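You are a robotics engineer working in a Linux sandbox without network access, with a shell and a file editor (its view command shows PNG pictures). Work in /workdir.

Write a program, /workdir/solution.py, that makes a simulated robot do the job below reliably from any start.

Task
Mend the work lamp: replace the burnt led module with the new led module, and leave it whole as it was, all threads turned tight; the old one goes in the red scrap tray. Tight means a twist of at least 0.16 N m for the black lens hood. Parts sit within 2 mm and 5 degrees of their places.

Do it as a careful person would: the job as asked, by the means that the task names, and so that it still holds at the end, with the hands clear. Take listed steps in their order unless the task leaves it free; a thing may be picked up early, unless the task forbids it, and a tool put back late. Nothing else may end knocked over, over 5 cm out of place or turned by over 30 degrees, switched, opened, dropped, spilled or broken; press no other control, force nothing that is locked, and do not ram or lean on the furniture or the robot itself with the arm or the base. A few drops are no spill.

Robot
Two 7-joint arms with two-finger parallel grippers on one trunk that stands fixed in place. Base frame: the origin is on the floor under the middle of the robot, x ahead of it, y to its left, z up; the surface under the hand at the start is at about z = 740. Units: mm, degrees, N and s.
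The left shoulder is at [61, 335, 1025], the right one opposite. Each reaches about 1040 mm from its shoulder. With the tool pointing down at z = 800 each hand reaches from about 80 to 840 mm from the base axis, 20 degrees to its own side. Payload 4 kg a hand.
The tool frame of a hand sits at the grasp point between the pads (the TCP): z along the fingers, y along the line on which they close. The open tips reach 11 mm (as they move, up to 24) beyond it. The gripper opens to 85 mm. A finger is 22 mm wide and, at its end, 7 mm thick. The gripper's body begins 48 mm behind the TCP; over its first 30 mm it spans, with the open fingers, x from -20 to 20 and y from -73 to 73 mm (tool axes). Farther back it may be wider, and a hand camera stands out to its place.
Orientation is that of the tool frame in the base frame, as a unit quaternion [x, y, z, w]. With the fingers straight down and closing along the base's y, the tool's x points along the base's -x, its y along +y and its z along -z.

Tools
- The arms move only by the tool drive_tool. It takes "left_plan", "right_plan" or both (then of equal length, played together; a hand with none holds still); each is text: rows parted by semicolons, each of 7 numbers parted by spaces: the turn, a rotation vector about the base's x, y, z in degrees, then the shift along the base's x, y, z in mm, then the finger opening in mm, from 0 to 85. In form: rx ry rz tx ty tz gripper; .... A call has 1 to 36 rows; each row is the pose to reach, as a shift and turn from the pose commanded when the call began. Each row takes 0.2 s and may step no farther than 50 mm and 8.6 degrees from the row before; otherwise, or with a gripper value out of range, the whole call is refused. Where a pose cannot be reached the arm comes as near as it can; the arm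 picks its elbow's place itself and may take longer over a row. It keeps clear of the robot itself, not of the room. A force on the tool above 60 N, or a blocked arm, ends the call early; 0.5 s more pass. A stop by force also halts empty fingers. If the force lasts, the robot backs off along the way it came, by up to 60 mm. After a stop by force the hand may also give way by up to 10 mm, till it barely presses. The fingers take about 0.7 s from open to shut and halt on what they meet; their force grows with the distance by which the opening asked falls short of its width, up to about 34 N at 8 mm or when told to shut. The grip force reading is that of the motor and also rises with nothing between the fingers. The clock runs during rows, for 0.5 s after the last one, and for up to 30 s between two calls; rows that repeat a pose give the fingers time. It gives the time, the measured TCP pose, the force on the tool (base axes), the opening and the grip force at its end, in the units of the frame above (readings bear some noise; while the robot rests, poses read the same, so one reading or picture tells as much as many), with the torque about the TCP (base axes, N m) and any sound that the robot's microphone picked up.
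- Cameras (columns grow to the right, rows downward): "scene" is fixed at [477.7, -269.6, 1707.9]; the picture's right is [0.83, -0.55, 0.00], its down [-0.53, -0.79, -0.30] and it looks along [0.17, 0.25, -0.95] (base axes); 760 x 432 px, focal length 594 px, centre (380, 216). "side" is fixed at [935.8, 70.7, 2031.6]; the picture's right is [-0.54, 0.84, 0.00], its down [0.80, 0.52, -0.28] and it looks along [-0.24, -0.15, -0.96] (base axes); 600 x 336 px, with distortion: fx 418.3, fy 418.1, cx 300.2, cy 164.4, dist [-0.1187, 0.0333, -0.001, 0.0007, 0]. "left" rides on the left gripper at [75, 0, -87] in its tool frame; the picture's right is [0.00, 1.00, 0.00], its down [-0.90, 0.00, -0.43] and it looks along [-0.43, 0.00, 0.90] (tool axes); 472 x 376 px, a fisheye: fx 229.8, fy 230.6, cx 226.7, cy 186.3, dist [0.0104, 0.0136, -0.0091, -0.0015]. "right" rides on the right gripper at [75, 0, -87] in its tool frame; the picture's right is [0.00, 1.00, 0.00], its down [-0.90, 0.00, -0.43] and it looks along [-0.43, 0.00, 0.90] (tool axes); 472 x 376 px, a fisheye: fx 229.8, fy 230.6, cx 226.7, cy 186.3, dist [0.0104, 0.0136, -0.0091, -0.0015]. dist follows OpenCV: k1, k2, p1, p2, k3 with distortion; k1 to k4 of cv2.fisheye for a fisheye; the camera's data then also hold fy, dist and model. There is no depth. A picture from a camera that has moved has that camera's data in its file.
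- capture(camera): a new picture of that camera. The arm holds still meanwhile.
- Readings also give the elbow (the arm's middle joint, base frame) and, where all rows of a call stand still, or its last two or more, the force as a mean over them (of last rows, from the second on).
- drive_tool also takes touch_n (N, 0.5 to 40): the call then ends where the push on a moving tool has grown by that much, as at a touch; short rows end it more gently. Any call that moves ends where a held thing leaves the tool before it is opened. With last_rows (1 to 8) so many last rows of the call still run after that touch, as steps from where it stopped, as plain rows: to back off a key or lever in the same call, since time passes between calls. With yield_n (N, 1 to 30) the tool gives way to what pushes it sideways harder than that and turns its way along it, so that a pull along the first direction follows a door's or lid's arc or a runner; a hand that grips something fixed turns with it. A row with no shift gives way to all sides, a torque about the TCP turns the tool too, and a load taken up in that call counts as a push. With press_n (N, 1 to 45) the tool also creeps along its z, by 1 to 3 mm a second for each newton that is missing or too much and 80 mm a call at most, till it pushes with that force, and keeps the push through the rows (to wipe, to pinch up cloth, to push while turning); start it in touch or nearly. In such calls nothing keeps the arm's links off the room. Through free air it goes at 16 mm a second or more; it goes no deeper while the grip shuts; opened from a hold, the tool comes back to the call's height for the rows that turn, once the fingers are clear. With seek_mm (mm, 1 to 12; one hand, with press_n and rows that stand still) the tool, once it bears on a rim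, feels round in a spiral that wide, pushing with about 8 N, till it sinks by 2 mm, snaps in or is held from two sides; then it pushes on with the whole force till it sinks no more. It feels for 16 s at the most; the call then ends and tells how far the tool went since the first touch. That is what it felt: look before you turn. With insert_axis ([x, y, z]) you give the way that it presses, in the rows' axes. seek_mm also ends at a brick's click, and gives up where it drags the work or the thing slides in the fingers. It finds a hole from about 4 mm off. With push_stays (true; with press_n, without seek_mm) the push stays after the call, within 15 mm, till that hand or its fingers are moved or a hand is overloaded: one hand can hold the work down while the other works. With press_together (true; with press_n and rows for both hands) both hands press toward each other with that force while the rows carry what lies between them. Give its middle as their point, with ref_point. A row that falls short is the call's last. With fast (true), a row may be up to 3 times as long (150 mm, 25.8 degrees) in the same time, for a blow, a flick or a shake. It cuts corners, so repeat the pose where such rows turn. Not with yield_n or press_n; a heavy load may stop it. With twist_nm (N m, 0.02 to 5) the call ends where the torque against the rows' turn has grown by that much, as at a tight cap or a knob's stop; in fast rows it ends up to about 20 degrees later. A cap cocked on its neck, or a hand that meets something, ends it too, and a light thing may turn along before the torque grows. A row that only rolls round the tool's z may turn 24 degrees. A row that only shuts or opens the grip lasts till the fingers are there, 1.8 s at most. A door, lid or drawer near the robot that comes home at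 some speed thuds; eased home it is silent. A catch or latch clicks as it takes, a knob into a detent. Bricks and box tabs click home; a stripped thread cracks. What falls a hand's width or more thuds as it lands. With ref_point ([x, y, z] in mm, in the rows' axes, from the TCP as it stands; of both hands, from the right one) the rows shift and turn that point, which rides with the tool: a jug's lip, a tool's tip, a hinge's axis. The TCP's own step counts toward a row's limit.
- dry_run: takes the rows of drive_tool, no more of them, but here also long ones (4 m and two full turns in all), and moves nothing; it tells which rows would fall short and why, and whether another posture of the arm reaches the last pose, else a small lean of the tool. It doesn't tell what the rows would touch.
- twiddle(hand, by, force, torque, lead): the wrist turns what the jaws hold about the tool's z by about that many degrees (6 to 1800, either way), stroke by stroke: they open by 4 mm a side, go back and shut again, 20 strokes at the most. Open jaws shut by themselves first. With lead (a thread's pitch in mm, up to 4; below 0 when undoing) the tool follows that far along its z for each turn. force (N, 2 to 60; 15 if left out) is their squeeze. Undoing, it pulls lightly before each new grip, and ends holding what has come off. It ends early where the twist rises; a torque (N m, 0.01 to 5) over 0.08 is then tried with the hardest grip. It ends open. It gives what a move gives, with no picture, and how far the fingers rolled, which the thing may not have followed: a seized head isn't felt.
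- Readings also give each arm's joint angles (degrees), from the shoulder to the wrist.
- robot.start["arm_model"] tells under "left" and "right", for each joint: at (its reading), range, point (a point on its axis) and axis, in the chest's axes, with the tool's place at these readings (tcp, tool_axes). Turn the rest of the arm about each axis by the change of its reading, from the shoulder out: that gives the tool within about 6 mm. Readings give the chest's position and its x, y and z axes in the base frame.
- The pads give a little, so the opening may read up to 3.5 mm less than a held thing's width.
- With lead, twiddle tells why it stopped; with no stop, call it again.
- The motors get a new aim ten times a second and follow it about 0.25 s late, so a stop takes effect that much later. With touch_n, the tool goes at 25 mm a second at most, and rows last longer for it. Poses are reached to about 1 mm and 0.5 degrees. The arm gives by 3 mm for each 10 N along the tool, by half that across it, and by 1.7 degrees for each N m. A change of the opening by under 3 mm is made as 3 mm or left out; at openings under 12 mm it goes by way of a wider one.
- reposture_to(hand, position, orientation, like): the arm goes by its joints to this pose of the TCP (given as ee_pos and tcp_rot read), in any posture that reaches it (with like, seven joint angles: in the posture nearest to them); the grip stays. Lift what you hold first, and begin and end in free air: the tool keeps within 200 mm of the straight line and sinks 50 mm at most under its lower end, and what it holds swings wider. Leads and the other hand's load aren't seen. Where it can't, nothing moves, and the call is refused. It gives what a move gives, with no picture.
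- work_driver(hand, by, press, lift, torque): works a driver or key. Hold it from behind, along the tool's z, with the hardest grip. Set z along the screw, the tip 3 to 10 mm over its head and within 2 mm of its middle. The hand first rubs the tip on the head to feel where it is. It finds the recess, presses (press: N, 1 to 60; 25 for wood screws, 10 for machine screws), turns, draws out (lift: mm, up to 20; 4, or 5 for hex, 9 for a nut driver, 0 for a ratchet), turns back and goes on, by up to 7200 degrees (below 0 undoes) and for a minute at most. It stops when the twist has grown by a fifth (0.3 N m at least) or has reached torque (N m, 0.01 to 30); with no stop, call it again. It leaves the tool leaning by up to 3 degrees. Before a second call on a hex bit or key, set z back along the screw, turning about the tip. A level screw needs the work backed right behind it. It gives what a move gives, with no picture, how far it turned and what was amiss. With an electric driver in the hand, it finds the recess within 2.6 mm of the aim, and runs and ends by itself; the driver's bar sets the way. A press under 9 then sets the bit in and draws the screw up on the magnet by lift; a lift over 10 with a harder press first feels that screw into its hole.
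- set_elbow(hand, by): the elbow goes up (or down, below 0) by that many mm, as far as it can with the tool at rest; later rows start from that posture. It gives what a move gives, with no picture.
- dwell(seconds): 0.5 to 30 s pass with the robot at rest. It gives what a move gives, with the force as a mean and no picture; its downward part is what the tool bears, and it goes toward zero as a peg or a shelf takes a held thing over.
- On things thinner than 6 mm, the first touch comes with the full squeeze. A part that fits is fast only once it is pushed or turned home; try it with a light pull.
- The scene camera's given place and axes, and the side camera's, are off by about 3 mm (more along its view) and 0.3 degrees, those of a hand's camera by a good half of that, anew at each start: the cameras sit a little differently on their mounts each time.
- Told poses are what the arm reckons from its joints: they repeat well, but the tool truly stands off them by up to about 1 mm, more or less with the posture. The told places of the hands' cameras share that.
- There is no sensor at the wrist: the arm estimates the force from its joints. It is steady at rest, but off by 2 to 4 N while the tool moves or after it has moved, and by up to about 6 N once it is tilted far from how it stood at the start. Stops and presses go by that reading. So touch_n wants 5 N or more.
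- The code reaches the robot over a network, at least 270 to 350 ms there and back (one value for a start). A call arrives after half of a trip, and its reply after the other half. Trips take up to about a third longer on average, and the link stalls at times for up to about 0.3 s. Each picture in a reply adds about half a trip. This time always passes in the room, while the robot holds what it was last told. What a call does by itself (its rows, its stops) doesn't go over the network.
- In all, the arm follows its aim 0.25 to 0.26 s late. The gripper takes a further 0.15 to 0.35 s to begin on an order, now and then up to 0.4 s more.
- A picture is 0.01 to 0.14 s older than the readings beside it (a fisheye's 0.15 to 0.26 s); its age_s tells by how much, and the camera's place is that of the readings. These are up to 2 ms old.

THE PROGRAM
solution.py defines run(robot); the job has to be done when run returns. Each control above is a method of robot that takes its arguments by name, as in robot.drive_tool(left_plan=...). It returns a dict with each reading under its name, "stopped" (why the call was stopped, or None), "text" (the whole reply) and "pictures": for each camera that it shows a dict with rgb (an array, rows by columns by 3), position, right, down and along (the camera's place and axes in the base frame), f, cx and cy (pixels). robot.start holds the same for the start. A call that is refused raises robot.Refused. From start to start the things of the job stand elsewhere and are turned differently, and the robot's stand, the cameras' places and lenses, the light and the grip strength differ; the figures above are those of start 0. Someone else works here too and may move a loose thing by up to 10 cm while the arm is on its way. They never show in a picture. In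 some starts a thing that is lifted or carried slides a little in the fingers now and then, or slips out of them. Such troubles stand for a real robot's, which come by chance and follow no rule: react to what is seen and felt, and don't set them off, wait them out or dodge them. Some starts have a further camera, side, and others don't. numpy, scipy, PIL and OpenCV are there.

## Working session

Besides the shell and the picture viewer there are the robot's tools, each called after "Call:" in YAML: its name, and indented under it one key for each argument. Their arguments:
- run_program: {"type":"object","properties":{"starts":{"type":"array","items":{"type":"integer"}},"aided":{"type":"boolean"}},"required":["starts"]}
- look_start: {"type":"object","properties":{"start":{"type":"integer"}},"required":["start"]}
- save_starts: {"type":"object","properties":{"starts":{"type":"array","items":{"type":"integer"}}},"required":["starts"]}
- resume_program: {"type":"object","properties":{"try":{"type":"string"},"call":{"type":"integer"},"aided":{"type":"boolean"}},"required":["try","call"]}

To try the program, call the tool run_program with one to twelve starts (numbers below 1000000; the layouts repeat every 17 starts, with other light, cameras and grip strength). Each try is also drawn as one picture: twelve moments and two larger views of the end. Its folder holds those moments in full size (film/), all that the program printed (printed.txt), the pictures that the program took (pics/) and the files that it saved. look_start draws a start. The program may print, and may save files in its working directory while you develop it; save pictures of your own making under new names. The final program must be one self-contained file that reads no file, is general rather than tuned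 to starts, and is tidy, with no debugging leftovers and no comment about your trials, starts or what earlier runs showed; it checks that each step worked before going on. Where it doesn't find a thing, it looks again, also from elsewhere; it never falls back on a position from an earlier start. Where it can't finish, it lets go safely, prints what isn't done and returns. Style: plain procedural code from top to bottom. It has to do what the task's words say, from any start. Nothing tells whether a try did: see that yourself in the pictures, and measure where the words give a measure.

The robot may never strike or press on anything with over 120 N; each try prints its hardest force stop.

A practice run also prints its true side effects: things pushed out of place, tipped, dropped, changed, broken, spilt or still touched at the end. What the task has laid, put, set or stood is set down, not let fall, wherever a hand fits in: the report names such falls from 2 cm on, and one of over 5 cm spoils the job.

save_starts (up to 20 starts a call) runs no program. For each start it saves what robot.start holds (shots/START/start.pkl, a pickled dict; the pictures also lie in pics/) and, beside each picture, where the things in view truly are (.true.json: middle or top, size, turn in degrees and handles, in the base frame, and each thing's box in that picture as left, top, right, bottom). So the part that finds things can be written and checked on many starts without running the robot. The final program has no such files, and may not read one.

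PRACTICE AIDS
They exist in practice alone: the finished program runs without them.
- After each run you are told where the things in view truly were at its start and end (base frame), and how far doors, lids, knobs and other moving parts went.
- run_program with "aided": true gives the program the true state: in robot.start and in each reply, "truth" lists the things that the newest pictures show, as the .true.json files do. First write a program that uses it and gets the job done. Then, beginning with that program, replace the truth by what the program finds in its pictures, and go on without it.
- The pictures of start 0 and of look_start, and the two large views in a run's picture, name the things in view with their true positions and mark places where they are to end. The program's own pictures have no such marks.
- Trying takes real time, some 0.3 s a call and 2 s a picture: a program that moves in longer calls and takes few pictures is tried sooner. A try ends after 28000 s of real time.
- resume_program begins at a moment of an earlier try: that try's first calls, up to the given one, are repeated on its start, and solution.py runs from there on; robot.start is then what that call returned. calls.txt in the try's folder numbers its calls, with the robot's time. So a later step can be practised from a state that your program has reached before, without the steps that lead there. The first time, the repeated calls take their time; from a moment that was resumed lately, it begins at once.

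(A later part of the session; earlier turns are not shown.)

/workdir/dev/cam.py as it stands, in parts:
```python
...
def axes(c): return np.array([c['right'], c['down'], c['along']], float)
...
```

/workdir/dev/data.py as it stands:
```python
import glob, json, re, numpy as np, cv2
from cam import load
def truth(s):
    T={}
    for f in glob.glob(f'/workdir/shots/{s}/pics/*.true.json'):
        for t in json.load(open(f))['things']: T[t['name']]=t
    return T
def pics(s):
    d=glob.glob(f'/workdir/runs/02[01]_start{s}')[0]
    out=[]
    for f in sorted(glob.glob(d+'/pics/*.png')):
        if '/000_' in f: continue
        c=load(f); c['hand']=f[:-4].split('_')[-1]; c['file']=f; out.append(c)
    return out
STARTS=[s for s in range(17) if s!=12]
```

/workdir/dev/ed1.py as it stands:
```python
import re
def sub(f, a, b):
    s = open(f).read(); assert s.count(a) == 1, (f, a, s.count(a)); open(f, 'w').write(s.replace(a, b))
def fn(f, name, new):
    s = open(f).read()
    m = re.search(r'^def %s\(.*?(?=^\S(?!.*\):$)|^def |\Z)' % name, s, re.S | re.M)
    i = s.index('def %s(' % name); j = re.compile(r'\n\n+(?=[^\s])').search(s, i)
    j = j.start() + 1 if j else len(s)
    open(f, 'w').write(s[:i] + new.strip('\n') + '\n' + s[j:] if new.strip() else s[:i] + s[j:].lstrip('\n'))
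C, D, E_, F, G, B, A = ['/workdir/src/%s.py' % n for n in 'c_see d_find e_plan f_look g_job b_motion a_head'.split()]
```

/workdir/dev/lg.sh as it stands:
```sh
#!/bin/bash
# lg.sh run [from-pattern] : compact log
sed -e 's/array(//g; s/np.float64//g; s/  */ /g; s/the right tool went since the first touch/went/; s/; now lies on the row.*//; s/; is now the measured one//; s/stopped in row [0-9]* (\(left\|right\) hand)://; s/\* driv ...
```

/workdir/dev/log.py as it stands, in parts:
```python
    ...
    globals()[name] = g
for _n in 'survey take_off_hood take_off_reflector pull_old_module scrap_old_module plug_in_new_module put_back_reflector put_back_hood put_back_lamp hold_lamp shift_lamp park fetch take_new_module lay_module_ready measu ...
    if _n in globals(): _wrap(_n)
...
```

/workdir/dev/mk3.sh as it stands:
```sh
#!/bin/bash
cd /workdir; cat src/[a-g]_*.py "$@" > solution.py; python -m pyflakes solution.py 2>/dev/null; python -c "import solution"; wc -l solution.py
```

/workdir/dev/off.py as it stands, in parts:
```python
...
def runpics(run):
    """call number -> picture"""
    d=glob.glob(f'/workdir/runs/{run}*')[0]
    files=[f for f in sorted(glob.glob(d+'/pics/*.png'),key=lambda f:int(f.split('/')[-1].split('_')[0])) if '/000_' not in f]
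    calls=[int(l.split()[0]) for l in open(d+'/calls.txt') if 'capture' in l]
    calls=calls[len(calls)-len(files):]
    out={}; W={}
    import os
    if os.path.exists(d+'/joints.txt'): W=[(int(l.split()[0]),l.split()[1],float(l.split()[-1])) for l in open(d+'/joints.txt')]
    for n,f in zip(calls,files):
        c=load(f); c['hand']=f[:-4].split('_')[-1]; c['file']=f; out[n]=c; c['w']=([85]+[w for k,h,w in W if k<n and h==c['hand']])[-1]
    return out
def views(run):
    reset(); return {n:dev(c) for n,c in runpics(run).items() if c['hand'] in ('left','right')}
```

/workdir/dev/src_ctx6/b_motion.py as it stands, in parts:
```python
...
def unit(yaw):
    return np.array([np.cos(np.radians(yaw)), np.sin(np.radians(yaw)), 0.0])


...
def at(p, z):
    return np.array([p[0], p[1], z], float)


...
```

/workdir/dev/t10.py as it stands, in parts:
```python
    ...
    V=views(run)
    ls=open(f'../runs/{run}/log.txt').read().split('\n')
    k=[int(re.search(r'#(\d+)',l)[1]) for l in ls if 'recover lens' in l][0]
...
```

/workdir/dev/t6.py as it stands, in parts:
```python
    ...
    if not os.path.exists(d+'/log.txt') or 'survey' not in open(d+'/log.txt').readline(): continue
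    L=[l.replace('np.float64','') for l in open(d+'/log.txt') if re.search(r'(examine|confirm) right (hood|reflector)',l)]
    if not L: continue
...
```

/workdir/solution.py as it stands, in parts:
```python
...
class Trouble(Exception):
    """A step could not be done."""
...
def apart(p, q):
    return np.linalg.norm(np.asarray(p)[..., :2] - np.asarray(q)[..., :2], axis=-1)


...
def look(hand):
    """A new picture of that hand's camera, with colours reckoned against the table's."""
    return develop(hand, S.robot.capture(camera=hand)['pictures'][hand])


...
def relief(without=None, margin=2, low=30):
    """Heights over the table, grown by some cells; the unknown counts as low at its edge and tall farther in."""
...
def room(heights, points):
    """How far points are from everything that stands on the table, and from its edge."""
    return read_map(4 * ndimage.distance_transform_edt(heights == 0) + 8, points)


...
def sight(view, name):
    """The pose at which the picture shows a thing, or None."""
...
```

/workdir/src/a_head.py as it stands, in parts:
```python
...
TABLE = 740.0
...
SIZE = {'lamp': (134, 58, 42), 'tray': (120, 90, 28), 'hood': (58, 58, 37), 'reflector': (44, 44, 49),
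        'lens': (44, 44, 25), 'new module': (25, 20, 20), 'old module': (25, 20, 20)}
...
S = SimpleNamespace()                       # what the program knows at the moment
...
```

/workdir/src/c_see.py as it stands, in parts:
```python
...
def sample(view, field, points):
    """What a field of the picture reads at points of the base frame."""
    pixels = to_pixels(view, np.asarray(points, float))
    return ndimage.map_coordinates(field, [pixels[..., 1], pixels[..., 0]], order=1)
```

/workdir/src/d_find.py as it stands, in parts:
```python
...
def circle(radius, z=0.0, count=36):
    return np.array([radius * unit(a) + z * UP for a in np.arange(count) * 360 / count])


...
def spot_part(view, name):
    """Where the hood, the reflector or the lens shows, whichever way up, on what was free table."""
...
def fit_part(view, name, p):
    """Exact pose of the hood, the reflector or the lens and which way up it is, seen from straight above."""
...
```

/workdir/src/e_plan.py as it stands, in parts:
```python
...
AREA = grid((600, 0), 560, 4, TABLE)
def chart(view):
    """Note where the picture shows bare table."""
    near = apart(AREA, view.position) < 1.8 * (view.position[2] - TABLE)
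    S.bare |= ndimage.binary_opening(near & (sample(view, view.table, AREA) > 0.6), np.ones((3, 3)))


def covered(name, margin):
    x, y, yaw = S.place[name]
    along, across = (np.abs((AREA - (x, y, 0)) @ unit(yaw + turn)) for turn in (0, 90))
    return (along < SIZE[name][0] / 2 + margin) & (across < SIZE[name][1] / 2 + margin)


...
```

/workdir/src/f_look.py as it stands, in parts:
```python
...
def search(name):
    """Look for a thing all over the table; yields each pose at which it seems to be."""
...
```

```bash
cd /workdir/dev; cat > t11.py <<'E'
from off import *
import re
for run in sorted(glob.glob('../runs/050_*'))+sorted(glob.glob('../runs/044_*')):
    run=run.split('/')[-1]; V=views(run); S.bare=np.zeros(AREA.shape[:2],bool); S.place={}
    for k in list(V)[:4]: chart(V[k])
    out=[]
    for l in open(f'../runs/{run}/log.txt'):
        l=l.replace('np.float64','').replace('array','')
        m=re.search(r'#(\d+)\s+(confirm|examine_part) \w+ (hood|reflector|lens) .*true., \(\[(.*?)\], (.*?), (.*?)\)',l)
        if not m or int(m[1]) not in V: continue
        v=V[int(m[1])]; c=np.array(m[4].split(','),float); name=m[3]
        if c[2]>790: continue
        if m[2]=='confirm':
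            f=ndimage.maximum_filter(v.part[name],9)
            def sh(p): return round(float(sample(v,f,np.vstack([circle(s*SIZE[name][0],TABLE+15) for s in (.2,.3,.4)])+at(p,0)).mean()),2)
            out.append('%s %s%s %s/%s'%(m[1],name[:4],m[6][:-2],sh(c),max(sh(c+30*unit(a)) for a in range(0,360,45))))
        elif name=='lens':
            S.place={'lens':at(c,0)}; S.bare|=covered('lens',8); p=spot_part(v,'lens'); r=p is not None and fit_part(v,'lens',p)
            out.append('%s LENS %s %s %s'%(m[1],m[6],None if p is None else (p-c)[:2], r and (round(r[1],2),r[2])))
    print(run,'; '.join(out))
    S.place={}
    print('   lens sightings in high views',[(k,p[:2].round().tolist()) for k,v in V.items() if v.position[2]>1030 and v.axes[2][2]<-0.8 for p in [spot_part(v,'lens')] if p is not None])
E
python t11.py
```

```text
050_start12 75 hood 0.74/0.8; 142 refl 0.97/0.8
   lens sightings in high views [(10, [1013.0, -305.0]), (139, [440.0, -119.0]), (163, [1014.0, -305.0])]
050_start14 111 hood 0.78/0.73; 184 refl 0.76/0.83; 201 refl1 0.84/0.59; 273 refl1 0.85/0.62; 306 LENS 167 [0.59 1.19] (0.41, 'upside down'); 310 lens1 1.0/0.4; 337 LENS 0 [0.15 0.04] (0.34, 'upright')
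   lens sightings in high views [(181, [582.0, -246.0])]
050_start16 101 hood 0.94/0.76; 515 refl 1.0/0.61; 569 refl 1.0/0.58; 606 hood 0.86/0.71; 684 hood1 0.89/0.8
   lens sightings in high views [(5, [371.0, 230.0]), (7, [648.0, -51.0]), (10, [940.0, -96.0]), (637, [578.0, 7.0]), (733, [542.0, 66.0])]
050_start3 
   lens sightings in high views [(103, [525.0, -107.0]), (150, [469.0, -178.0])]
050_start32 172 hood1 0.9/0.77; 680 refl 1.0/0.55; 718 LENS 167 [ 0.2  -1.21] (0.43, 'upside down'); 731 LENS 167 [ 0.45 -1.45] (0.45, 'upside down'); 744 LENS 167 [ 0.18 -1.4 ] (0.45, 'upside down'); 748 lens1 1.0/0.88; 778 LENS 0 [ 1.71 -0.18] (0.29, 'upright'); 787 refl 0.87/0.5; 803 refl1 0.94/0.49
   lens sightings in high views [(103, [525.0, -107.0]), (150, [469.0, -178.0])]
050_start9 98 LENS 0 [0.72 2.62] (0.44, 'upright'); 102 lens 0.91/0.54; 113 LENS 0 [-0.04  2.12] (0.34, 'upright')
   lens sightings in high views [(10, [1061.0, 180.0]), (93, [564.0, -61.0])]
044_start1 235 refl 1.0/0.65; 260 hood 0.92/0.84
   lens sightings in high views [(2, [610.0, -132.0]), (9, [905.0, -375.0])]
044_start12 250 refl 1.0/0.78; 275 hood 0.73/0.73
   lens sightings in high views [(10, [542.0, -218.0]), (301, [537.0, -217.0]), (303, [449.0, -10.0]), (333, [1013.0, -303.0]), (335, [450.0, -11.0]), (365, [1013.0, -303.0]), (367, [450.0, -11.0]), (397, [542.0, -212.0]), (399, [450.0, -11.0])]
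044_start2 285 refl 1.0/0.73; 311 hood 0.75/0.7
   lens sightings in high views []
044_start31 273 refl 1.0/0.71; 302 hood 0.91/0.85
   lens sightings in high views []
044_start32 
   lens sightings in high views []
044_start5 270 refl 1.0/0.72; 300 hood 0.73/0.73
   lens sightings in high views [(5, [780.0, 600.0])]
```

```bash
cd /workdir/dev; sed -i "s#d=glob.glob(f'/workdir/runs/{run}\*')\[0\]#d=sorted(glob.glob(f'/workdir/runs/{run}*'))[0]#" off.py; cat > ed2.py <<'E'
from ed1 import *
fn(D, 'shows_part', '')
fn(F, 'confirm', '''
def confirm(hand, name):
    """A last look before the hand goes down, in case the thing was moved meanwhile."""
    pose = sight(look(hand), name)
    if pose is not None and apart(pose, S.place[name]) < SIZE[name][1] / 6 + 5:
        return
    partly_hidden = room(relief(name), S.place[name]) < SIZE[name][1] / 2 + 30
    if not partly_hidden or name in ('lamp', 'tray'):
        S.place[name] = S.place[name] if pose is None else pose
        raise Trouble('the %s is no longer where it was' % name)
''')
E
python ed2.py; cd ..; sed -i 's/_wrap(.examine_lying./_wrap("note_lens", lambda r, p: (S.place.get("lens"), _tr("lens")))\n&/; s/ lift_out set_in/ lift_out set_in make_room/' dev/log.py; dev/mk3.sh dev/log.py; grep -n "def confirm" -A14 solution.py
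```

```text
1609 solution.py
889:def confirm(hand, name):
890-    """A last look before the hand goes down, in case the thing was moved meanwhile."""
891-    pose = sight(look(hand), name)
892-    if pose is not None and apart(pose, S.place[name]) < SIZE[name][1] / 6 + 5:
893-        return
894-    partly_hidden = room(relief(name), S.place[name]) < SIZE[name][1] / 2 + 30
895-    if not partly_hidden or name in ('lamp', 'tray'):
896-        S.place[name] = S.place[name] if pose is None else pose
897-        raise Trouble('the %s is no longer where it was' % name)
898-
899-
900-def note_lens(p):
901-    """Put the lens on the map if it lies loose near p."""
902-    lens = sight(hover(nearer_hand(p), p, TRAVEL + 80), 'lens')
903-    if lens is not None:
```

Call:
run_program:
  starts: [38,40,41,44,45,47,49,51]
  aided: true

```text
start 38: the program ran to its end; ended at 865 s after 438 calls; force stops 0; side effects: none; picture: runs/051_start38/film.png
truly, at the start (base frame, mm): yellow lamp body middle [604.0, -98.0, 765.0], turned -74.0 degrees; reflector middle [613.0, -130.0, 797.0], turned -74.0 degrees; lens middle [613.0, -130.0, 818.0], turned -74.0 degrees; new led module middle [686.0, 50.0, 750.0], turned -156.0 degrees; black lens hood middle [613.0, -130.0, 801.0], turned -74.0 degrees; burnt led module middle [613.0, -130.0, 788.0], turned -74.0 degrees; scrap tray top [670.0, 302.0, 744.0], turned -119.0 degrees; red scrap tray middle [670.0, 302.0, 754.0], turned -119.0 degrees
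truly, at the end (base frame, mm): yellow lamp body middle [507.0, -472.0, 765.0], turned -71.0 degrees; reflector middle [484.0, -283.0, 755.0], turned -70.0 degrees; lens middle [484.0, -283.0, 776.0], turned -70.0 degrees; new led module middle [518.0, -504.0, 788.0], turned 109.0 degrees; black lens hood middle [485.0, -163.0, 758.0], turned -103.0 degrees; burnt led module middle [679.0, 314.0, 754.0], turned -57.0 degrees; scrap tray top [670.0, 302.0, 744.0], turned -119.0 degrees; work lamp leaflet middle [893.0, -204.0, 873.0], turned -92.0 degrees
Trouble: the lamp is nowhere to be seen.
Trouble: the right hand does not reach [ 410. -293.  875.].
Trouble: the left hand was stopped on its way: stopped in row 3 (left hand): the arm was blocked (hand on the other arm); the commanded pose is now the measured one.
Trouble: the left hand was stopped on its way: stopped in row 3 (left hand): the arm was blocked (hand on the other arm); the commanded pose is now the measured one.
Trouble: the left hand was stopped on its way: stopped in row 5 (right hand): the arm was blocked (hand on the other arm); the commanded pose is now the measured one.
Trouble: the right hand does not reach [ 436. -451.  850.].
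Trouble: the left hand was stopped on its way: stopped in row 3 (left hand): the arm was blocked (hand on the other arm); the commanded pose is now the measured one.
Trouble: the right hand does not reach [ 410. -293.  875.].
Stopped: too many attempts.
Not done: put back reflector, put back hood, put back lamp.
Trouble in letting go: the left hand was stopped on its way: stopped in row 3 (left hand): the arm was blocked (hand on the other arm); the commanded pose is now the measured one.
Trouble in letting go: the left hand was stopped on its way: stopped in row 3 (left hand): the arm was blocked (hand on the other arm); the commanded pose is now the measured one.
Trouble in letting go: the left hand was stopped on its way: stopped in row 5 (right hand): the arm was blocked (hand on the other arm); the commanded pose is now the measured one.

start 40: the program ran to its end; ended at 907 s after 369 calls; force stops 0; side effects: none; picture: runs/051_start40/film.png
truly, at the start (base frame, mm): yellow lamp body middle [612.0, -67.0, 765.0], turned -135.0 degrees; reflector middle [588.0, -91.0, 797.0], turned -135.0 degrees; lens middle [588.0, -91.0, 818.0], turned -135.0 degrees; new led module middle [770.0, -78.0, 750.0], turned -117.0 degrees; black lens hood middle [588.0, -91.0, 801.0], turned -135.0 degrees; burnt led module middle [588.0, -91.0, 788.0], turned -135.0 degrees; scrap tray top [574.0, 179.0, 744.0], turned -124.0 degrees; red scrap tray middle [574.0, 179.0, 754.0], turned -124.0 degrees
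truly, at the end (base frame, mm): yellow lamp body middle [612.0, -66.0, 765.0], turned -136.0 degrees; reflector middle [587.0, -90.0, 797.0], turned -120.0 degrees; lens middle [587.0, -90.0, 818.0], turned -119.0 degrees; new led module middle [588.0, -90.0, 788.0], turned 44.0 degrees; black lens hood middle [588.0, -90.0, 801.0], turned -159.0 degrees; burnt led module middle [582.0, 190.0, 754.0], turned -70.0 degrees; scrap tray top [574.0, 179.0, 744.0], turned -124.0 degrees; red scrap tray middle [574.0, 179.0, 754.0], turned -124.0 degrees
Trouble: the new module is no longer where it was.
The lamp is mended.

start 41: the program ran to its end; ended at 997 s after 438 calls; force stops 0; side effects: none; picture: runs/051_start41/film.png
truly, at the start (base frame, mm): yellow lamp body middle [459.0, -69.0, 765.0], turned -85.0 degrees; reflector middle [462.0, -103.0, 797.0], turned -85.0 degrees; lens middle [462.0, -103.0, 818.0], turned -85.0 degrees; new led module middle [659.0, -335.0, 750.0], turned -30.0 degrees; black lens hood middle [462.0, -103.0, 801.0], turned -85.0 degrees; burnt led module middle [462.0, -103.0, 788.0], turned -85.0 degrees; scrap tray top [692.0, 63.0, 744.0], turned -28.0 degrees; red scrap tray middle [692.0, 63.0, 754.0], turned -28.0 degrees; work lamp leaflet middle [844.0, -294.0, 873.0], turned -96.0 degrees
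truly, at the end (base frame, mm): yellow lamp body middle [460.0, -64.0, 765.0], turned -84.0 degrees; reflector middle [464.0, -97.0, 797.0], turned -73.0 degrees; lens middle [464.0, -97.0, 818.0], turned -74.0 degrees; new led module middle [464.0, -97.0, 788.0], turned -84.0 degrees; black lens hood middle [464.0, -97.0, 801.0], turned -116.0 degrees; burnt led module middle [702.0, 65.0, 754.0], turned 102.0 degrees; scrap tray top [692.0, 63.0, 744.0], turned -28.0 degrees; work lamp leaflet middle [844.0, -294.0, 873.0], turned -96.0 degrees
Trouble: the new module slipped out of the right hand.
Trouble: the reflector slipped out of the right hand.
The lamp is mended.

start 44: the program ran to its end; ended at 856 s after 346 calls; force stops 0; side effects: none; picture: runs/051_start44/film.png
truly, at the start (base frame, mm): yellow lamp body middle [563.0, -55.0, 765.0], turned -119.0 degrees; reflector middle [547.0, -84.0, 797.0], turned -119.0 degrees; lens middle [547.0, -84.0, 818.0], turned -119.0 degrees; new led module middle [443.0, -204.0, 750.0], turned -113.0 degrees; black lens hood middle [547.0, -84.0, 801.0], turned -119.0 degrees; burnt led module middle [547.0, -84.0, 788.0], turned -119.0 degrees; scrap tray top [549.0, 209.0, 744.0], turned -102.0 degrees; red scrap tray middle [549.0, 209.0, 754.0], turned -102.0 degrees
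truly, at the end (base frame, mm): yellow lamp body middle [564.0, -54.0, 765.0], turned -118.0 degrees; reflector middle [548.0, -84.0, 797.0], turned -88.0 degrees; lens middle [548.0, -83.0, 818.0], turned -81.0 degrees; new led module middle [548.0, -83.0, 788.0], turned 62.0 degrees; black lens hood middle [548.0, -84.0, 801.0], turned -148.0 degrees; burnt led module middle [558.0, 225.0, 754.0], turned -68.0 degrees; scrap tray top [549.0, 209.0, 744.0], turned -102.0 degrees; red scrap tray middle [549.0, 209.0, 754.0], turned -102.0 degrees
The lamp is mended.

start 45: the program ran to its end; ended at 870 s after 368 calls; force stops 0; side effects: none; picture: runs/051_start45/film.png
truly, at the start (base frame, mm): yellow lamp body middle [671.0, 91.0, 765.0], turned -117.0 degrees; reflector middle [656.0, 60.0, 797.0], turned -117.0 degrees; lens middle [656.0, 60.0, 818.0], turned -117.0 degrees; new led module middle [622.0, 196.0, 750.0], turned 57.0 degrees; black lens hood middle [656.0, 60.0, 801.0], turned -117.0 degrees; scrap tray top [481.0, 251.0, 744.0], turned -59.0 degrees; red scrap tray middle [481.0, 251.0, 754.0], turned -59.0 degrees
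truly, at the end (base frame, mm): yellow lamp body middle [671.0, 90.0, 765.0], turned -118.0 degrees; reflector middle [656.0, 60.0, 797.0], turned -130.0 degrees; lens middle [656.0, 59.0, 818.0], turned -134.0 degrees; new led module middle [656.0, 60.0, 788.0], turned 62.0 degrees; black lens hood middle [655.0, 60.0, 801.0], turned -169.0 degrees; scrap tray top [481.0, 251.0, 744.0], turned -59.0 degrees; red scrap tray middle [481.0, 251.0, 754.0], turned -59.0 degrees
Trouble: the left hand does not reach [624.  58. 784.].
Trouble: the left hand does not reach [626.  58. 792.].
The lamp is mended.

start 47: the program ran to its end; ended at 994 s after 440 calls; force stops 0; side effects: none; picture: runs/051_start47/film.png
truly, at the start (base frame, mm): yellow lamp body middle [725.0, -81.0, 765.0], turned -105.0 degrees; reflector middle [716.0, -114.0, 797.0], turned -105.0 degrees; lens middle [716.0, -114.0, 818.0], turned -105.0 degrees; new led module middle [581.0, 30.0, 750.0], turned -36.0 degrees; black lens hood middle [716.0, -114.0, 801.0], turned -105.0 degrees; burnt led module middle [716.0, -114.0, 788.0], turned -105.0 degrees; scrap tray top [622.0, 166.0, 744.0], turned -64.0 degrees; red scrap tray middle [622.0, 166.0, 754.0], turned -64.0 degrees
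truly, at the end (base frame, mm): yellow lamp body middle [725.0, -82.0, 765.0], turned -105.0 degrees; reflector middle [716.0, -115.0, 797.0], turned -73.0 degrees; lens middle [716.0, -114.0, 818.0], turned -74.0 degrees; new led module middle [716.0, -115.0, 788.0], turned 75.0 degrees; black lens hood middle [716.0, -115.0, 801.0], turned -117.0 degrees; burnt led module middle [632.0, 178.0, 754.0], turned -71.0 degrees; scrap tray top [622.0, 166.0, 744.0], turned -64.0 degrees; red scrap tray middle [622.0, 166.0, 754.0], turned -64.0 degrees
Trouble: the hood slipped out of the right hand.
The lamp is mended.

start 49: the program ran to its end; ended at 2975 s after 1679 calls; force stops 0; side effects: none; picture: runs/051_start49/film.png
truly, at the start (base frame, mm): yellow lamp body middle [529.0, -22.0, 765.0], turned -102.0 degrees; reflector middle [522.0, -56.0, 797.0], turned -102.0 degrees; lens middle [522.0, -56.0, 818.0], turned -102.0 degrees; new led module middle [631.0, -341.0, 750.0], turned 177.0 degrees; black lens hood middle [522.0, -56.0, 801.0], turned -102.0 degrees; burnt led module middle [522.0, -56.0, 788.0], turned -102.0 degrees; scrap tray top [561.0, 134.0, 744.0], turned -88.0 degrees; red scrap tray middle [561.0, 134.0, 754.0], turned -88.0 degrees; work lamp leaflet middle [815.0, -344.0, 873.0], turned -100.0 degrees
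truly, at the end (base frame, mm): yellow lamp body middle [519.0, -84.0, 765.0], turned -102.0 degrees; reflector middle [378.0, -145.0, 755.0], turned -101.0 degrees; lens middle [378.0, -146.0, 776.0], turned -102.0 degrees; new led module middle [519.0, -122.0, 792.0], turned -101.0 degrees; black lens hood middle [400.0, -259.0, 758.0], turned -146.0 degrees; burnt led module middle [572.0, 144.0, 754.0], turned -75.0 degrees; scrap tray top [561.0, 142.0, 744.0], turned -89.0 degrees; work lamp leaflet middle [815.0, -344.0, 873.0], turned -100.0 degrees; red scrap tray middle [561.0, 142.0, 754.0], turned -89.0 degrees
truly, parts that move: light switch rocker turns from -7 (shut) to 7 (open) degrees: 7 at the start, 7 to 7 on the way, 7 at the end
Trouble: the new module is not in its socket.
Trouble: the new module is not in its socket.
Trouble: the new module is not in its socket.
Trouble: the new module is not in its socket.
Trouble: the new module is not in its socket.
Trouble: the new module is not in its socket.
Trouble: the new module is not in its socket.
Stopped: too many attempts.
Not done: plug in new module, put back reflector, put back hood, put back lamp.

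start 51: the program ran to its end; ended at 828 s after 354 calls; force stops 0; side effects: none; picture: runs/051_start51/film.png
truly, at the start (base frame, mm): yellow lamp body middle [729.0, -153.0, 765.0], turned -62.0 degrees; reflector middle [745.0, -183.0, 797.0], turned -62.0 degrees; lens middle [745.0, -183.0, 818.0], turned -62.0 degrees; new led module middle [588.0, -144.0, 750.0], turned -157.0 degrees; black lens hood middle [745.0, -183.0, 801.0], turned -62.0 degrees; burnt led module middle [745.0, -183.0, 788.0], turned -62.0 degrees; scrap tray top [598.0, 127.0, 744.0], turned -103.0 degrees; red scrap tray middle [598.0, 127.0, 754.0], turned -103.0 degrees
truly, at the end (base frame, mm): yellow lamp body middle [728.0, -149.0, 765.0], turned -62.0 degrees; reflector middle [744.0, -179.0, 797.0], turned -41.0 degrees; lens middle [743.0, -179.0, 818.0], turned -46.0 degrees; new led module middle [744.0, -179.0, 788.0], turned 118.0 degrees; black lens hood middle [744.0, -179.0, 801.0], turned -88.0 degrees; burnt led module middle [608.0, 136.0, 754.0], turned -77.0 degrees; scrap tray top [598.0, 127.0, 744.0], turned -103.0 degrees; red scrap tray middle [598.0, 127.0, 754.0], turned -103.0 degrees
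The lamp is mended.
```

```bash
cd /workdir; dev/lg.sh 051_start38 | grep -n -e '!!' | head -3; dev/lg.sh 051_start38 'plug_in_new_module' | head -75 | cut -c1-200
```

```text
86: 573.8 #249 !! TROUBLE the lamp is nowhere to be seen
126: 713.6 #341 !! TROUBLE the right hand does not reach [ 410. -293. 875.]
130: 719.4 #345 !! TROUBLE the left hand was stopped on its way:  the arm was blocked (hand on the other arm); the commanded pose is now the measured one
 347.6 #133 plug_in_new_module
 358.6 #138 examine right lamp -> ([607.3, -72.8, -69.8]), 'true', ([607, -73, 765], -70, 0))
 358.6 #138 take_new_module
 358.6 #138 lay_module_flat
 369.9 #143 examine left new module -> ([685.6, 48.1, 50. ]), 'true', ([686, 50, 750], -156, 90))
 369.9 #143 examine_lying left -> (True, [685.9, 48. , 203.9]))
 376.4 #147 examine left new module -> ([682.3, 47.8, -2.5]), 'true', ([686, 50, 750], -156, 90))
 376.4 #147 examine_lying left -> (True, [682.7, 47.7, 202.2]))
 385.9 #152 examine left new module -> ([684.9, 50.4, 15.7]), 'true', ([686, 50, 750], -156, 90))
 385.9 #152 examine_lying left -> (True, [685. , 50.4, 203.4]))
 385.9 #152 calibrate left new module -> [-1.7 -0.5 0. ]
 392.4 #156 examine left new module -> ([684.5, 49.1, 32.7]), 'true', ([686, 50, 750], -156, 90))
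 392.4 #156 examine_lying left -> (True, [684.6, 48.9, 204.7]))
 400.3 #161 confirm left new module -> ('true', ([686, 50, 750], -156, 90))
 408.1 #165 grasp left new module 20 -> ([696.4, 54. , 766.7]), 19.8, 37.5)
 408.1 #165 meeting_place -> [538. 116. 875.]
 410.4 #166 held left new module [-11.1 -0.2 16.3 -92.7 90. ] at [696. 53. 874.]
 413.3 #167 held left new module [-10.9 0.3 16.6 -82. 90. ] at [539. 115. 876.]
 417.8 #170 fit_pins . 2 -> (1, [ 1.6, -2.2, 0.2]), 'true', (1), 1)
 430.6 #176 grasp right new module -> ([537.8, 99.9, 911.3]), 19.8, 38)
 432.7 #177 insert_module
 435.1 #178 held right new module [ 0.8 0.1 25. 0.8 1. ] at [538. 100. 911.]
 451.1 #184 examine_socket right -> ([ 619.2, -104.8, 0. ]), 'true', [ 618.6, -104.9, 0. ]))
 451.1 #184 uppermost . [607.4 -72.9 -69.8] -> nothing
 451.1 #184 find_holes . [607.4 -72.9 -69.8] -> ([ 619.2, -104.9, -69.8]), [ 619.2, -104.8, 782. ]))
 451.1 #184 measure_pins [ 619.2 -104.9 -69.8]
 475.5 #194 SLID right new module [ 0.7 0.4 25.4 10. 1. ] at [ 619. -104. 933.]
 505.5 #212 fit_pins . 6 -> (4, [-0.5, -0.2, 6.6]), 'true', (10), 1)
 505.5 #212 push_pins_in [ 619.2 -104.9 -69.8] [-0.5 -0.2 6.6] 22
 514.8 #219 {'touch_n': 5} right [ 618.4 -104.6 820.5] F [-0.2, 0, -0.1] w 19.5 [" TOUCH
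 514.8 #219 land [ 618.8 -104.4 822. ] -> [-0.44, -0.17, -1.5]
 519.1 #220 SLID right new module [ 0.6 -0.2 18.5 7.8 0. ] at [ 618. -104. 806.]
 519.1 #220 {'touch_n': 22} right [ 618.4 -104.5 806.5] F [-0.1, 0, 0.4] w 19.5 ['heard: snap', " TOUCH
 573.8 #249 !! TROUBLE the lamp is nowhere to be seen
 573.8 #249 get_clear
 579.3 #251 {} right [ 489.7 -410.1 1011.1] F [-0.5, -1.1, 0.4] w 85.1 ['heard: thud']
 579.3 #251 plug_in_new_module
 605.9 #268 search lamp [ 459. -413.2 13.1] true ([457, -413, 765], 13, 0)
 611.7 #272 examine right lamp -> ([ 458. , -412.9, 12.9]), 'true', ([457, -413, 765], 13, 0))
 615.7 #276 examine_socket right -> ([ 490.8, -405.3, 0. ]), 'true', [ 490.1, -405.4, 0. ]))
 615.7 #276 uppermost . [ 457.7 -412.9 12.9] -> new module
 627.6 #282 {'touch_n': 30} right [ 487.6 -405.3 824.2] F [-1.4, 0, 2.4] w 0.0 [" TOUCH
 634.9 #287 examine_socket right -> ([ 490.8, -405.4, 0. ]), 'true', [ 490.1, -405.4, 0. ]))
 634.9 #287 uppermost . [ 457.6 -413. 12.9] -> new module
 634.9 #287 put_back_reflector
 634.9 #287 take_off_reflector
 634.9 #287 fetch reflector new module
 634.9 #287 hold_lamp
 638.7 #291 examine right lamp -> ([ 457.7, -412.6, 12.9]), 'true', ([457, -413, 765], 13, 0))
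 638.7 #291 calibrate right lamp -> [ 0.5 -0.8 0. ]
 638.7 #291 shift_lamp [ 505.7 -472.6 -70. ]
 642.5 #295 examine right lamp -> ([ 458.1, -412.7, 12.9]), 'true', ([457, -413, 765], 13, 0))
 646.7 #299 confirm right lamp -> ('true', ([457, -413, 765], 13, 0))
 656.2 #302 grasp right lamp 58 -> ([ 441.9, -417. , 779.4]), 57.9, 37.8)
 657.6 #303 held right lamp [ 15.5 -0.2 14.7 -179.9 0. ] at [ 442. -417. 816.]
 663.8 #306 {'touch_n': 6} right [ 500.2 -457. 779.5] F [-0.1, -1.2, -3.6] w 57.9 [" TOUCH
 670.1 #311 examine right lamp -> ([ 506.4, -471.7, -70.1]), 'true', ([506, -472, 765], -70, 0))
 670.1 #311 calibrate right lamp -> [ 0.5 -0.8 0. ]
 673.9 #315 examine_socket right -> ([ 518.1, -503.7, 0. ]), 'true', [ 517.6, -503.9, 0. ]))
 687.1 #321 confirm left lamp -> ('true', ([506, -472, 765], -70, 0))
 693.3 #323 grasp left lamp -> ([ 489. , -426.7, 764. ]), 57.9, 37.8)
 697.2 #325 SHORT right [ 434.8 -449.8 850. ] [162.9 0. 0. ] miss 10 skew 2 [-16.4, 25.6, 4.1, 113, -6, 40.7, 8.2]
 698.3 #326 SHORT right [ 434.8 -449.8 850. ] [162.9 0. 0. ] miss 8 skew 2 [-15.6, 25.8, 4.3, 113.3, -5.4, 40.1, 7.2]
 699.3 #327 SHORT right [ 434.8 -449.8 850. ] [162.9 0. 0. ] miss 18 skew 3 [-10.9, 29.3, 7.8, 113.3, -1.7, 39.2, 1.2]
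 701.3 #330 examine right lamp -> ([ 510. , -469.3, -70.4]), 'true', ([510, -471, 767], -70, 1))
 706.1 #335 examine_socket right -> ([ 518.5, -503.8, 0. ]), 'true', [ 517.6, -503.9, 0. ]))
 706.1 #335 uppermost . [ 507.1 -471.8 -70.4] -> new module
 706.1 #335 stand_up reflector
 709.4 #337 SHORT right [ 409.5 -293. 875. ] [186.9 0. 0. ] miss 85 skew 12 [-4, 22.2, 2.7, 115.6, 0.3, 41.6, 1.7]
 710.4 #338 SHORT right [ 409.5 -293. 875. ] [186.9 0. 0. ] miss 84 skew 11 [-3.8, 22.2, 2.5, 115.6, 0.8, 41.7, 1.8]
 711.5 #339 SHORT right [ 409.5 -293. 875. ] [186.9 0. 0. ] miss 84 skew 11 [-3.8, 22.2, 2.5, 115.7, 0.9, 41.7, 1.8]
 712.5 #340 SHORT right [ 409.5 -293. 875. ] [186.9 0. 0. ] miss 84 skew 11 [-3.8, 22.2, 2.5, 115.7, 0.9, 41.7, 1.8]
 713.6 #341 SHORT right [ 409.5 -293. 875. ] [186.9 0. 0. ] miss 84 skew 11 [-3.8, 22.2, 2.5, 115.7, 0.9, 41.6, 1.8]
 713.6 #341 !! TROUBLE the right hand does not reach [ 410. -293. 875.]
 713.6 #341 get_clear
```

View /workdir/runs/051_start38/film.png

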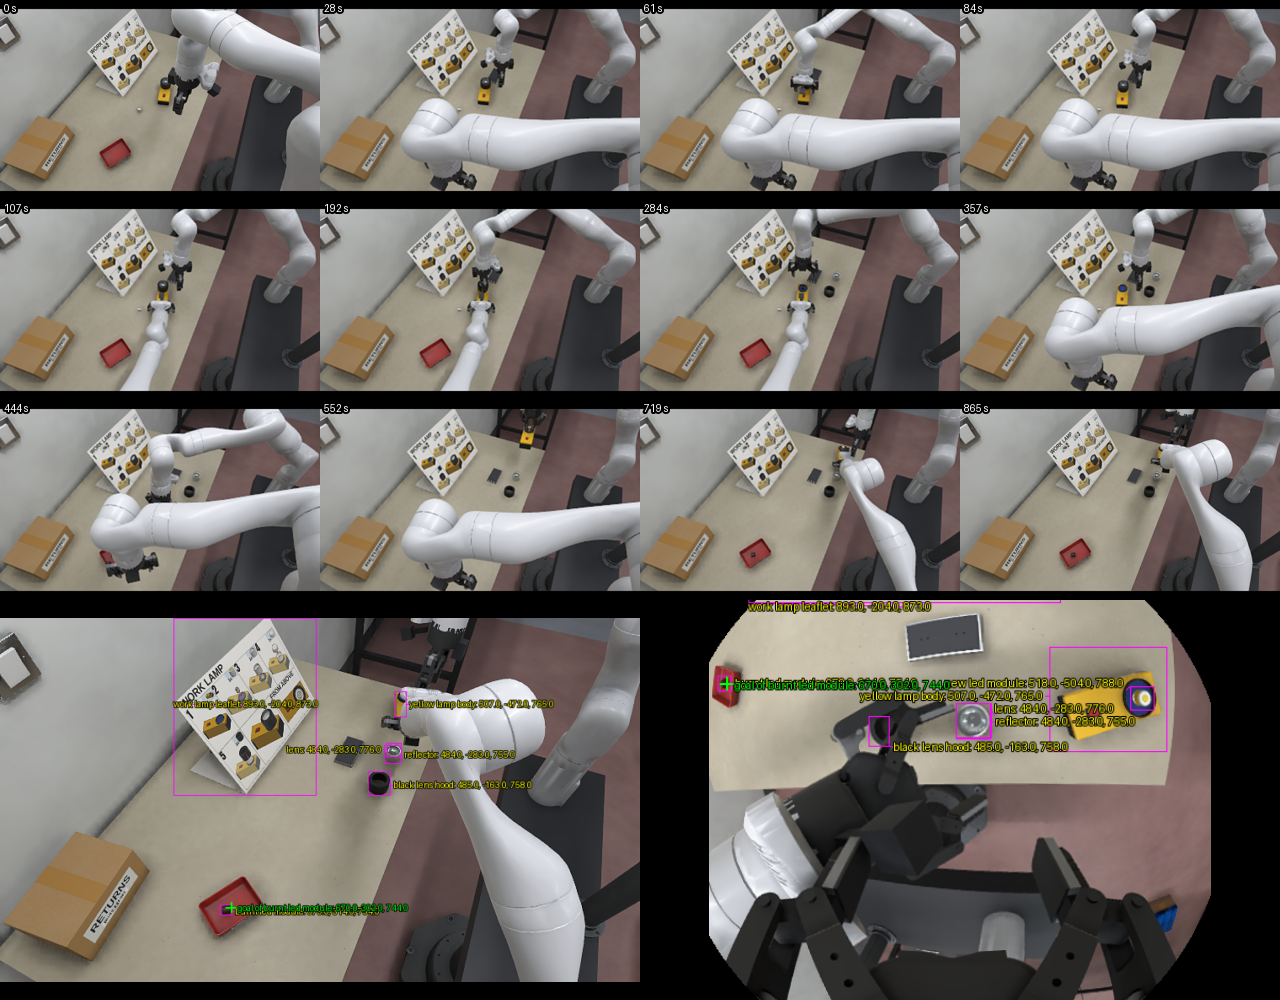

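```bash
cd /workdir; sed -n '218,228p' runs/051_start38/calls.txt | cut -c1-250; awk '$1>=219 && $1<=230' runs/051_start38/joints.txt; echo; dev/lg.sh 051_start49 'plug_in_new_module' | grep -v -e examine_lying -e 'examine ' | head -70 | cut -c1-200
```

```text
218 513.2 s drive_tool
219 514.8 s drive_tool
220 519.1 s drive_tool
221 524.4 s drive_tool
222 525.6 s drive_tool
223 529.2 s drive_tool
224 530.2 s drive_tool
225 530.6 s capture
226 531.9 s drive_tool
227 533.0 s drive_tool
228 534.1 s drive_tool
219 right [ 618. -105.  820.] [104.   0.   0.] [ 27.  52.  10.  69.  -8.  60. -93.] [ 357. -187. 1286.] w 19.5
220 right [ 618. -104.  806.] [103.  -0.  -0.] [ 27.  52.   9.  71.  -9.  57. -93.] [ 359. -186. 1283.] w 19.5
221 right [ 619. -105.  807.] [103.   0.  -1.] [ 26.  52.   9.  70.  -9.  57. -93.] [ 360. -186. 1283.] w 28.2
222 right [ 618. -105.  874.] [103.   0.  -1.] [ 27.  47.  10.  67.  -8.  66. -94.] [ 339. -194. 1309.] w 28.2
223 right [ 550. -134.  873.] [202.   0.   0.] [ 13.  40. -15.  84.  11.  57.  -8.] [ 322. -275. 1350.] w 28.5
224 right [ 550. -134.  854.] [202.   0.   0.] [ 13.  41. -14.  85.  11.  55.  -8.] [ 330. -272. 1342.] w 28.5
226 right [ 550. -134.  874.] [202.   0.   0.] [ 13.  40. -14.  84.  11.  58.  -8.] [ 322. -275. 1350.] w 28.5
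227 right [ 540. -106.  873.] [206.   0.   0.] [ 16.  40. -15.  83.  11.  58.  -8.] [ 321. -262. 1348.] w 28.5
228 right [ 540. -106.  850.] [206.   0.   0.] [ 16.  42. -15.  85.  12.  54.  -8.] [ 330. -258. 1340.] w 28.5
230 right [ 540. -106.  874.] [206.   0.   0.] [ 16.  40. -15.  83.  11.  58.  -8.] [ 321. -262. 1348.] w 28.5

 371.6 #149 plug_in_new_module
 381.4 #154 take_new_module
 381.4 #154 lay_module_flat
 386.9 #158 lay_module_ready
 391.7 #162 confirm right new module -> ('true', ([631, -341, 750], 177, 90))
 396.6 #164 grasp right new module 22 -> ([ 629.3, -338.6, 766.7]), 19.6, 43.5)
 396.6 #164 set_down right .
 398.9 #165 held right new module [ 1.9 -0.5 16.9 -90.4 90. ] at [ 629. -338. 876.]
 410.4 #169 {'touch_n': 6} right [388.8 2.7 766.8] F [-1, 0, 2.5] w 19.6 [" TOUCH
 431.5 #180 calibrate left new module -> [-0.5 -0.2 0. ]
 444.0 #188 confirm left new module -> ('true', ([391, 4, 750], 90, 90))
 448.6 #190 grasp left new module 20 -> ([400.2, 3.4, 766. ]), 19.6, 43.6)
 448.6 #190 meeting_place -> [670. -40. 875.]
 451.6 #191 held left new module [ -9.9 1. 16.3 -90.7 90. ] at [401. 4. 874.]
 464.4 #198 fit_pins . 2 -> (1, [-1.9, 13.8, 10. ]), 'true', (10), 1)
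 476.5 #205 grasp right new module -> ([670.3, -56.9, 911.2]), 20, 43.6)
 478.6 #206 insert_module
 480.9 #207 held right new module [ 0.1 0.5 25.4 0. 1. ] at [670. -57. 911.]
 497.0 #213 examine_socket right -> ([ 510.1, -114.6, 0. ]), 'true', [ 511.9, -117.3, 0. ]))
 497.0 #213 uppermost . [ 517.6 -81.5 -102.8] -> nothing
 497.0 #213 find_holes . [ 517.6 -81.5 -102.8] -> ([ 510.1, -114.5, -102.8]), [ 510.1, -114.6, 782. ]))
 497.0 #213 measure_pins [ 510.1 -114.5 -102.8]
 516.6 #220 SLID right new module [ 1.7 0. 25.9 0. 1. ] at [ 510. -115. 934.]
 523.2 #224 SLID right new module [-0.2 0.4 25.6 0. 1. ] at [ 510. -115. 934.]
 543.3 #235 fit_pins . 6 -> (4, [-1.1, 0.4, 1. ]), 'true', (0), 1)
 543.3 #235 push_pins_in [ 510.1 -114.5 -102.8] [-1.1 0.4 1. ] 22
 552.5 #242 {'touch_n': 5} right [ 510.2 -114. 820.2] F [-1.3, 0.3, 1.6] w 20.0 [" TOUCH
 552.5 #242 land [ 510.7 -113.5 822. ] -> [-0.46, -0.47, -1.8]
 555.0 #243 {'touch_n': 22} right [ 509.6 -114.1 820.4] F [-1.2, 2.3, 0.9] w 20.0 [" TOUCH
 562.6 #250 {'touch_n': 5} right [ 511.6 -113.3 820.1] F [-2, 0.4, 2.2] w 20.0 [" TOUCH
 562.6 #250 land [ 511.1 -113.2 820.2] -> [0.54, -0.07, -0.1]
 565.2 #251 {'touch_n': 22} right [ 511. -113.4 820.2] F [-0.4, 1.6, 0.2] w 20.0 [" TOUCH
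 572.8 #258 {'touch_n': 5} right [ 511. -112.6 820.5] F [-1.4, 0.2, 2.5] w 20.0 [" TOUCH
 572.8 #258 land [ 510.5 -112.9 820.1] -> [0.54, 0.33, 0.4]
 575.4 #259 {'touch_n': 22} right [ 510.5 -112.7 820.5] F [-1.9, 0.9, 0.8] w 20.0 [" TOUCH
 583.1 #266 {'touch_n': 5} right [ 510.7 -113.1 819.9] F [-2.1, 1.5, 1.3] w 20.0 [" TOUCH
 583.1 #266 land [ 510. -112.9 820.5] -> [0.74, -0.17, -0.6]
 585.7 #267 {'touch_n': 22} right [ 510.1 -112.2 820. ] F [-2.5, 0.9, 1.2] w 20.0 [" TOUCH
 593.3 #274 {'touch_n': 5} right [ 511.8 -114.7 819.9] F [-2.9, -0.6, 1.6] w 20.0 [" TOUCH
 593.3 #274 land [ 511.2 -114.4 819.9] -> [0.64, -0.27, 0]
 595.9 #275 {'touch_n': 22} right [ 511. -115. 819.5] F [-2.5, -0.7, 1] w 20.0 [" TOUCH
 603.6 #282 {'touch_n': 5} right [ 508.8 -113. 819.5] F [-1.1, -0.1, 0.8] w 20.0 [" TOUCH
 603.6 #282 land [ 509.7 -113. 819.9] -> [-0.86, 0.03, -0.4]
 606.0 #283 {'touch_n': 22} right [ 509. -112.8 819.5] F [-1.4, 0.7, 0.4] w 20.0 [" TOUCH
 613.6 #290 {'touch_n': 5} right [ 510.1 -112.9 819.7] F [-0.5, 1.1, 1.9] w 20.0 [" TOUCH
 613.6 #290 land [ 509.8 -112.8 819.5] -> [0.34, -0.07, 0.2]
 616.2 #291 {'touch_n': 22} right [ 509.6 -112.4 819.6] F [-0.3, 0.2, 1.1] w 20.0 [" TOUCH
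 624.0 #298 {'touch_n': 5} right [ 511.5 -114.3 819.5] F [-2, 0.7, 1.8] w 20.0 [" TOUCH
 624.0 #298 land [ 510.9 -114.5 819.7] -> [0.64, 0.23, -0.2]
 626.6 #299 {'touch_n': 22} right [ 510.9 -114.4 819.5] F [-2, 0.9, 3.9] w 20.0 [" TOUCH
 634.2 #306 {'touch_n': 5} right [ 510.3 -114.5 819.4] F [-0.1, 0.8, 3.2] w 20.0 [" TOUCH
 634.2 #306 land [ 510.5 -114.9 819.5] -> [-0.16, 0.43, -0.1]
 636.6 #307 {'touch_n': 22} right [ 510. -114.7 819.4] F [-0.9, -2.2, 4] w 20.0 [" TOUCH
 645.0 #312 examine_socket right -> ([ 510.1, -114.7, 0. ]), 'true', [ 511.9, -117.3, 0. ]))
 645.0 #312 uppermost . [ 517.7 -81.5 -102.8] -> nothing
 645.0 #312 find_holes . [ 517.7 -81.5 -102.8] -> ([ 510.1, -114.7, -102.8]), [ 510.1, -114.7, 782. ]))
 645.0 #312 measure_pins [ 510.1 -114.7 -102.8]
 665.1 #319 SLID right new module [ 1.8 0.2 25. 0. 1. ] at [ 510. -116. 934.]
 677.9 #329 SLID right new module [-0.1 0.1 24.6 0. 0. ] at [ 510. -115. 934.]
 696.7 #337 fit_pins . 6 -> (4, [-1.2, 0.2, 1. ]), 'true', (0), 1)
 696.7 #337 push_pins_in [ 510.1 -114.7 -102.8] [-1.2 0.2 1. ] 30
 705.9 #344 {'touch_n': 5} right [ 511.4 -113.8 819.5] F [-1.9, -1.3, 1.7] w 20.0 [" TOUCH
 705.9 #344 land [ 510.6 -113.6 822. ] -> [0.85, -0.19, -2.5]
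 709.6 #345 SLID right new module [ 0.9 1.2 18.1 -0.1 0. ] at [ 511. -114. 813.]
 709.6 #345 {'touch_n': 30} right [ 511.3 -113.5 813.1] F [-1, 0.5, 3.4] w 20.0 [" TOUCH
 717.9 #350 examine_socket right -> ([ 510.5, -114.6, 0. ]), 'true', [ 511.9, -117.3, 0. ]))
 717.9 #350 uppermost . [ 518. -81.4 -102.8] -> loose module
 717.9 #350 !! TROUBLE the new module is not in its socket
 717.9 #350 get_clear
 723.8 #352 recover new module
```

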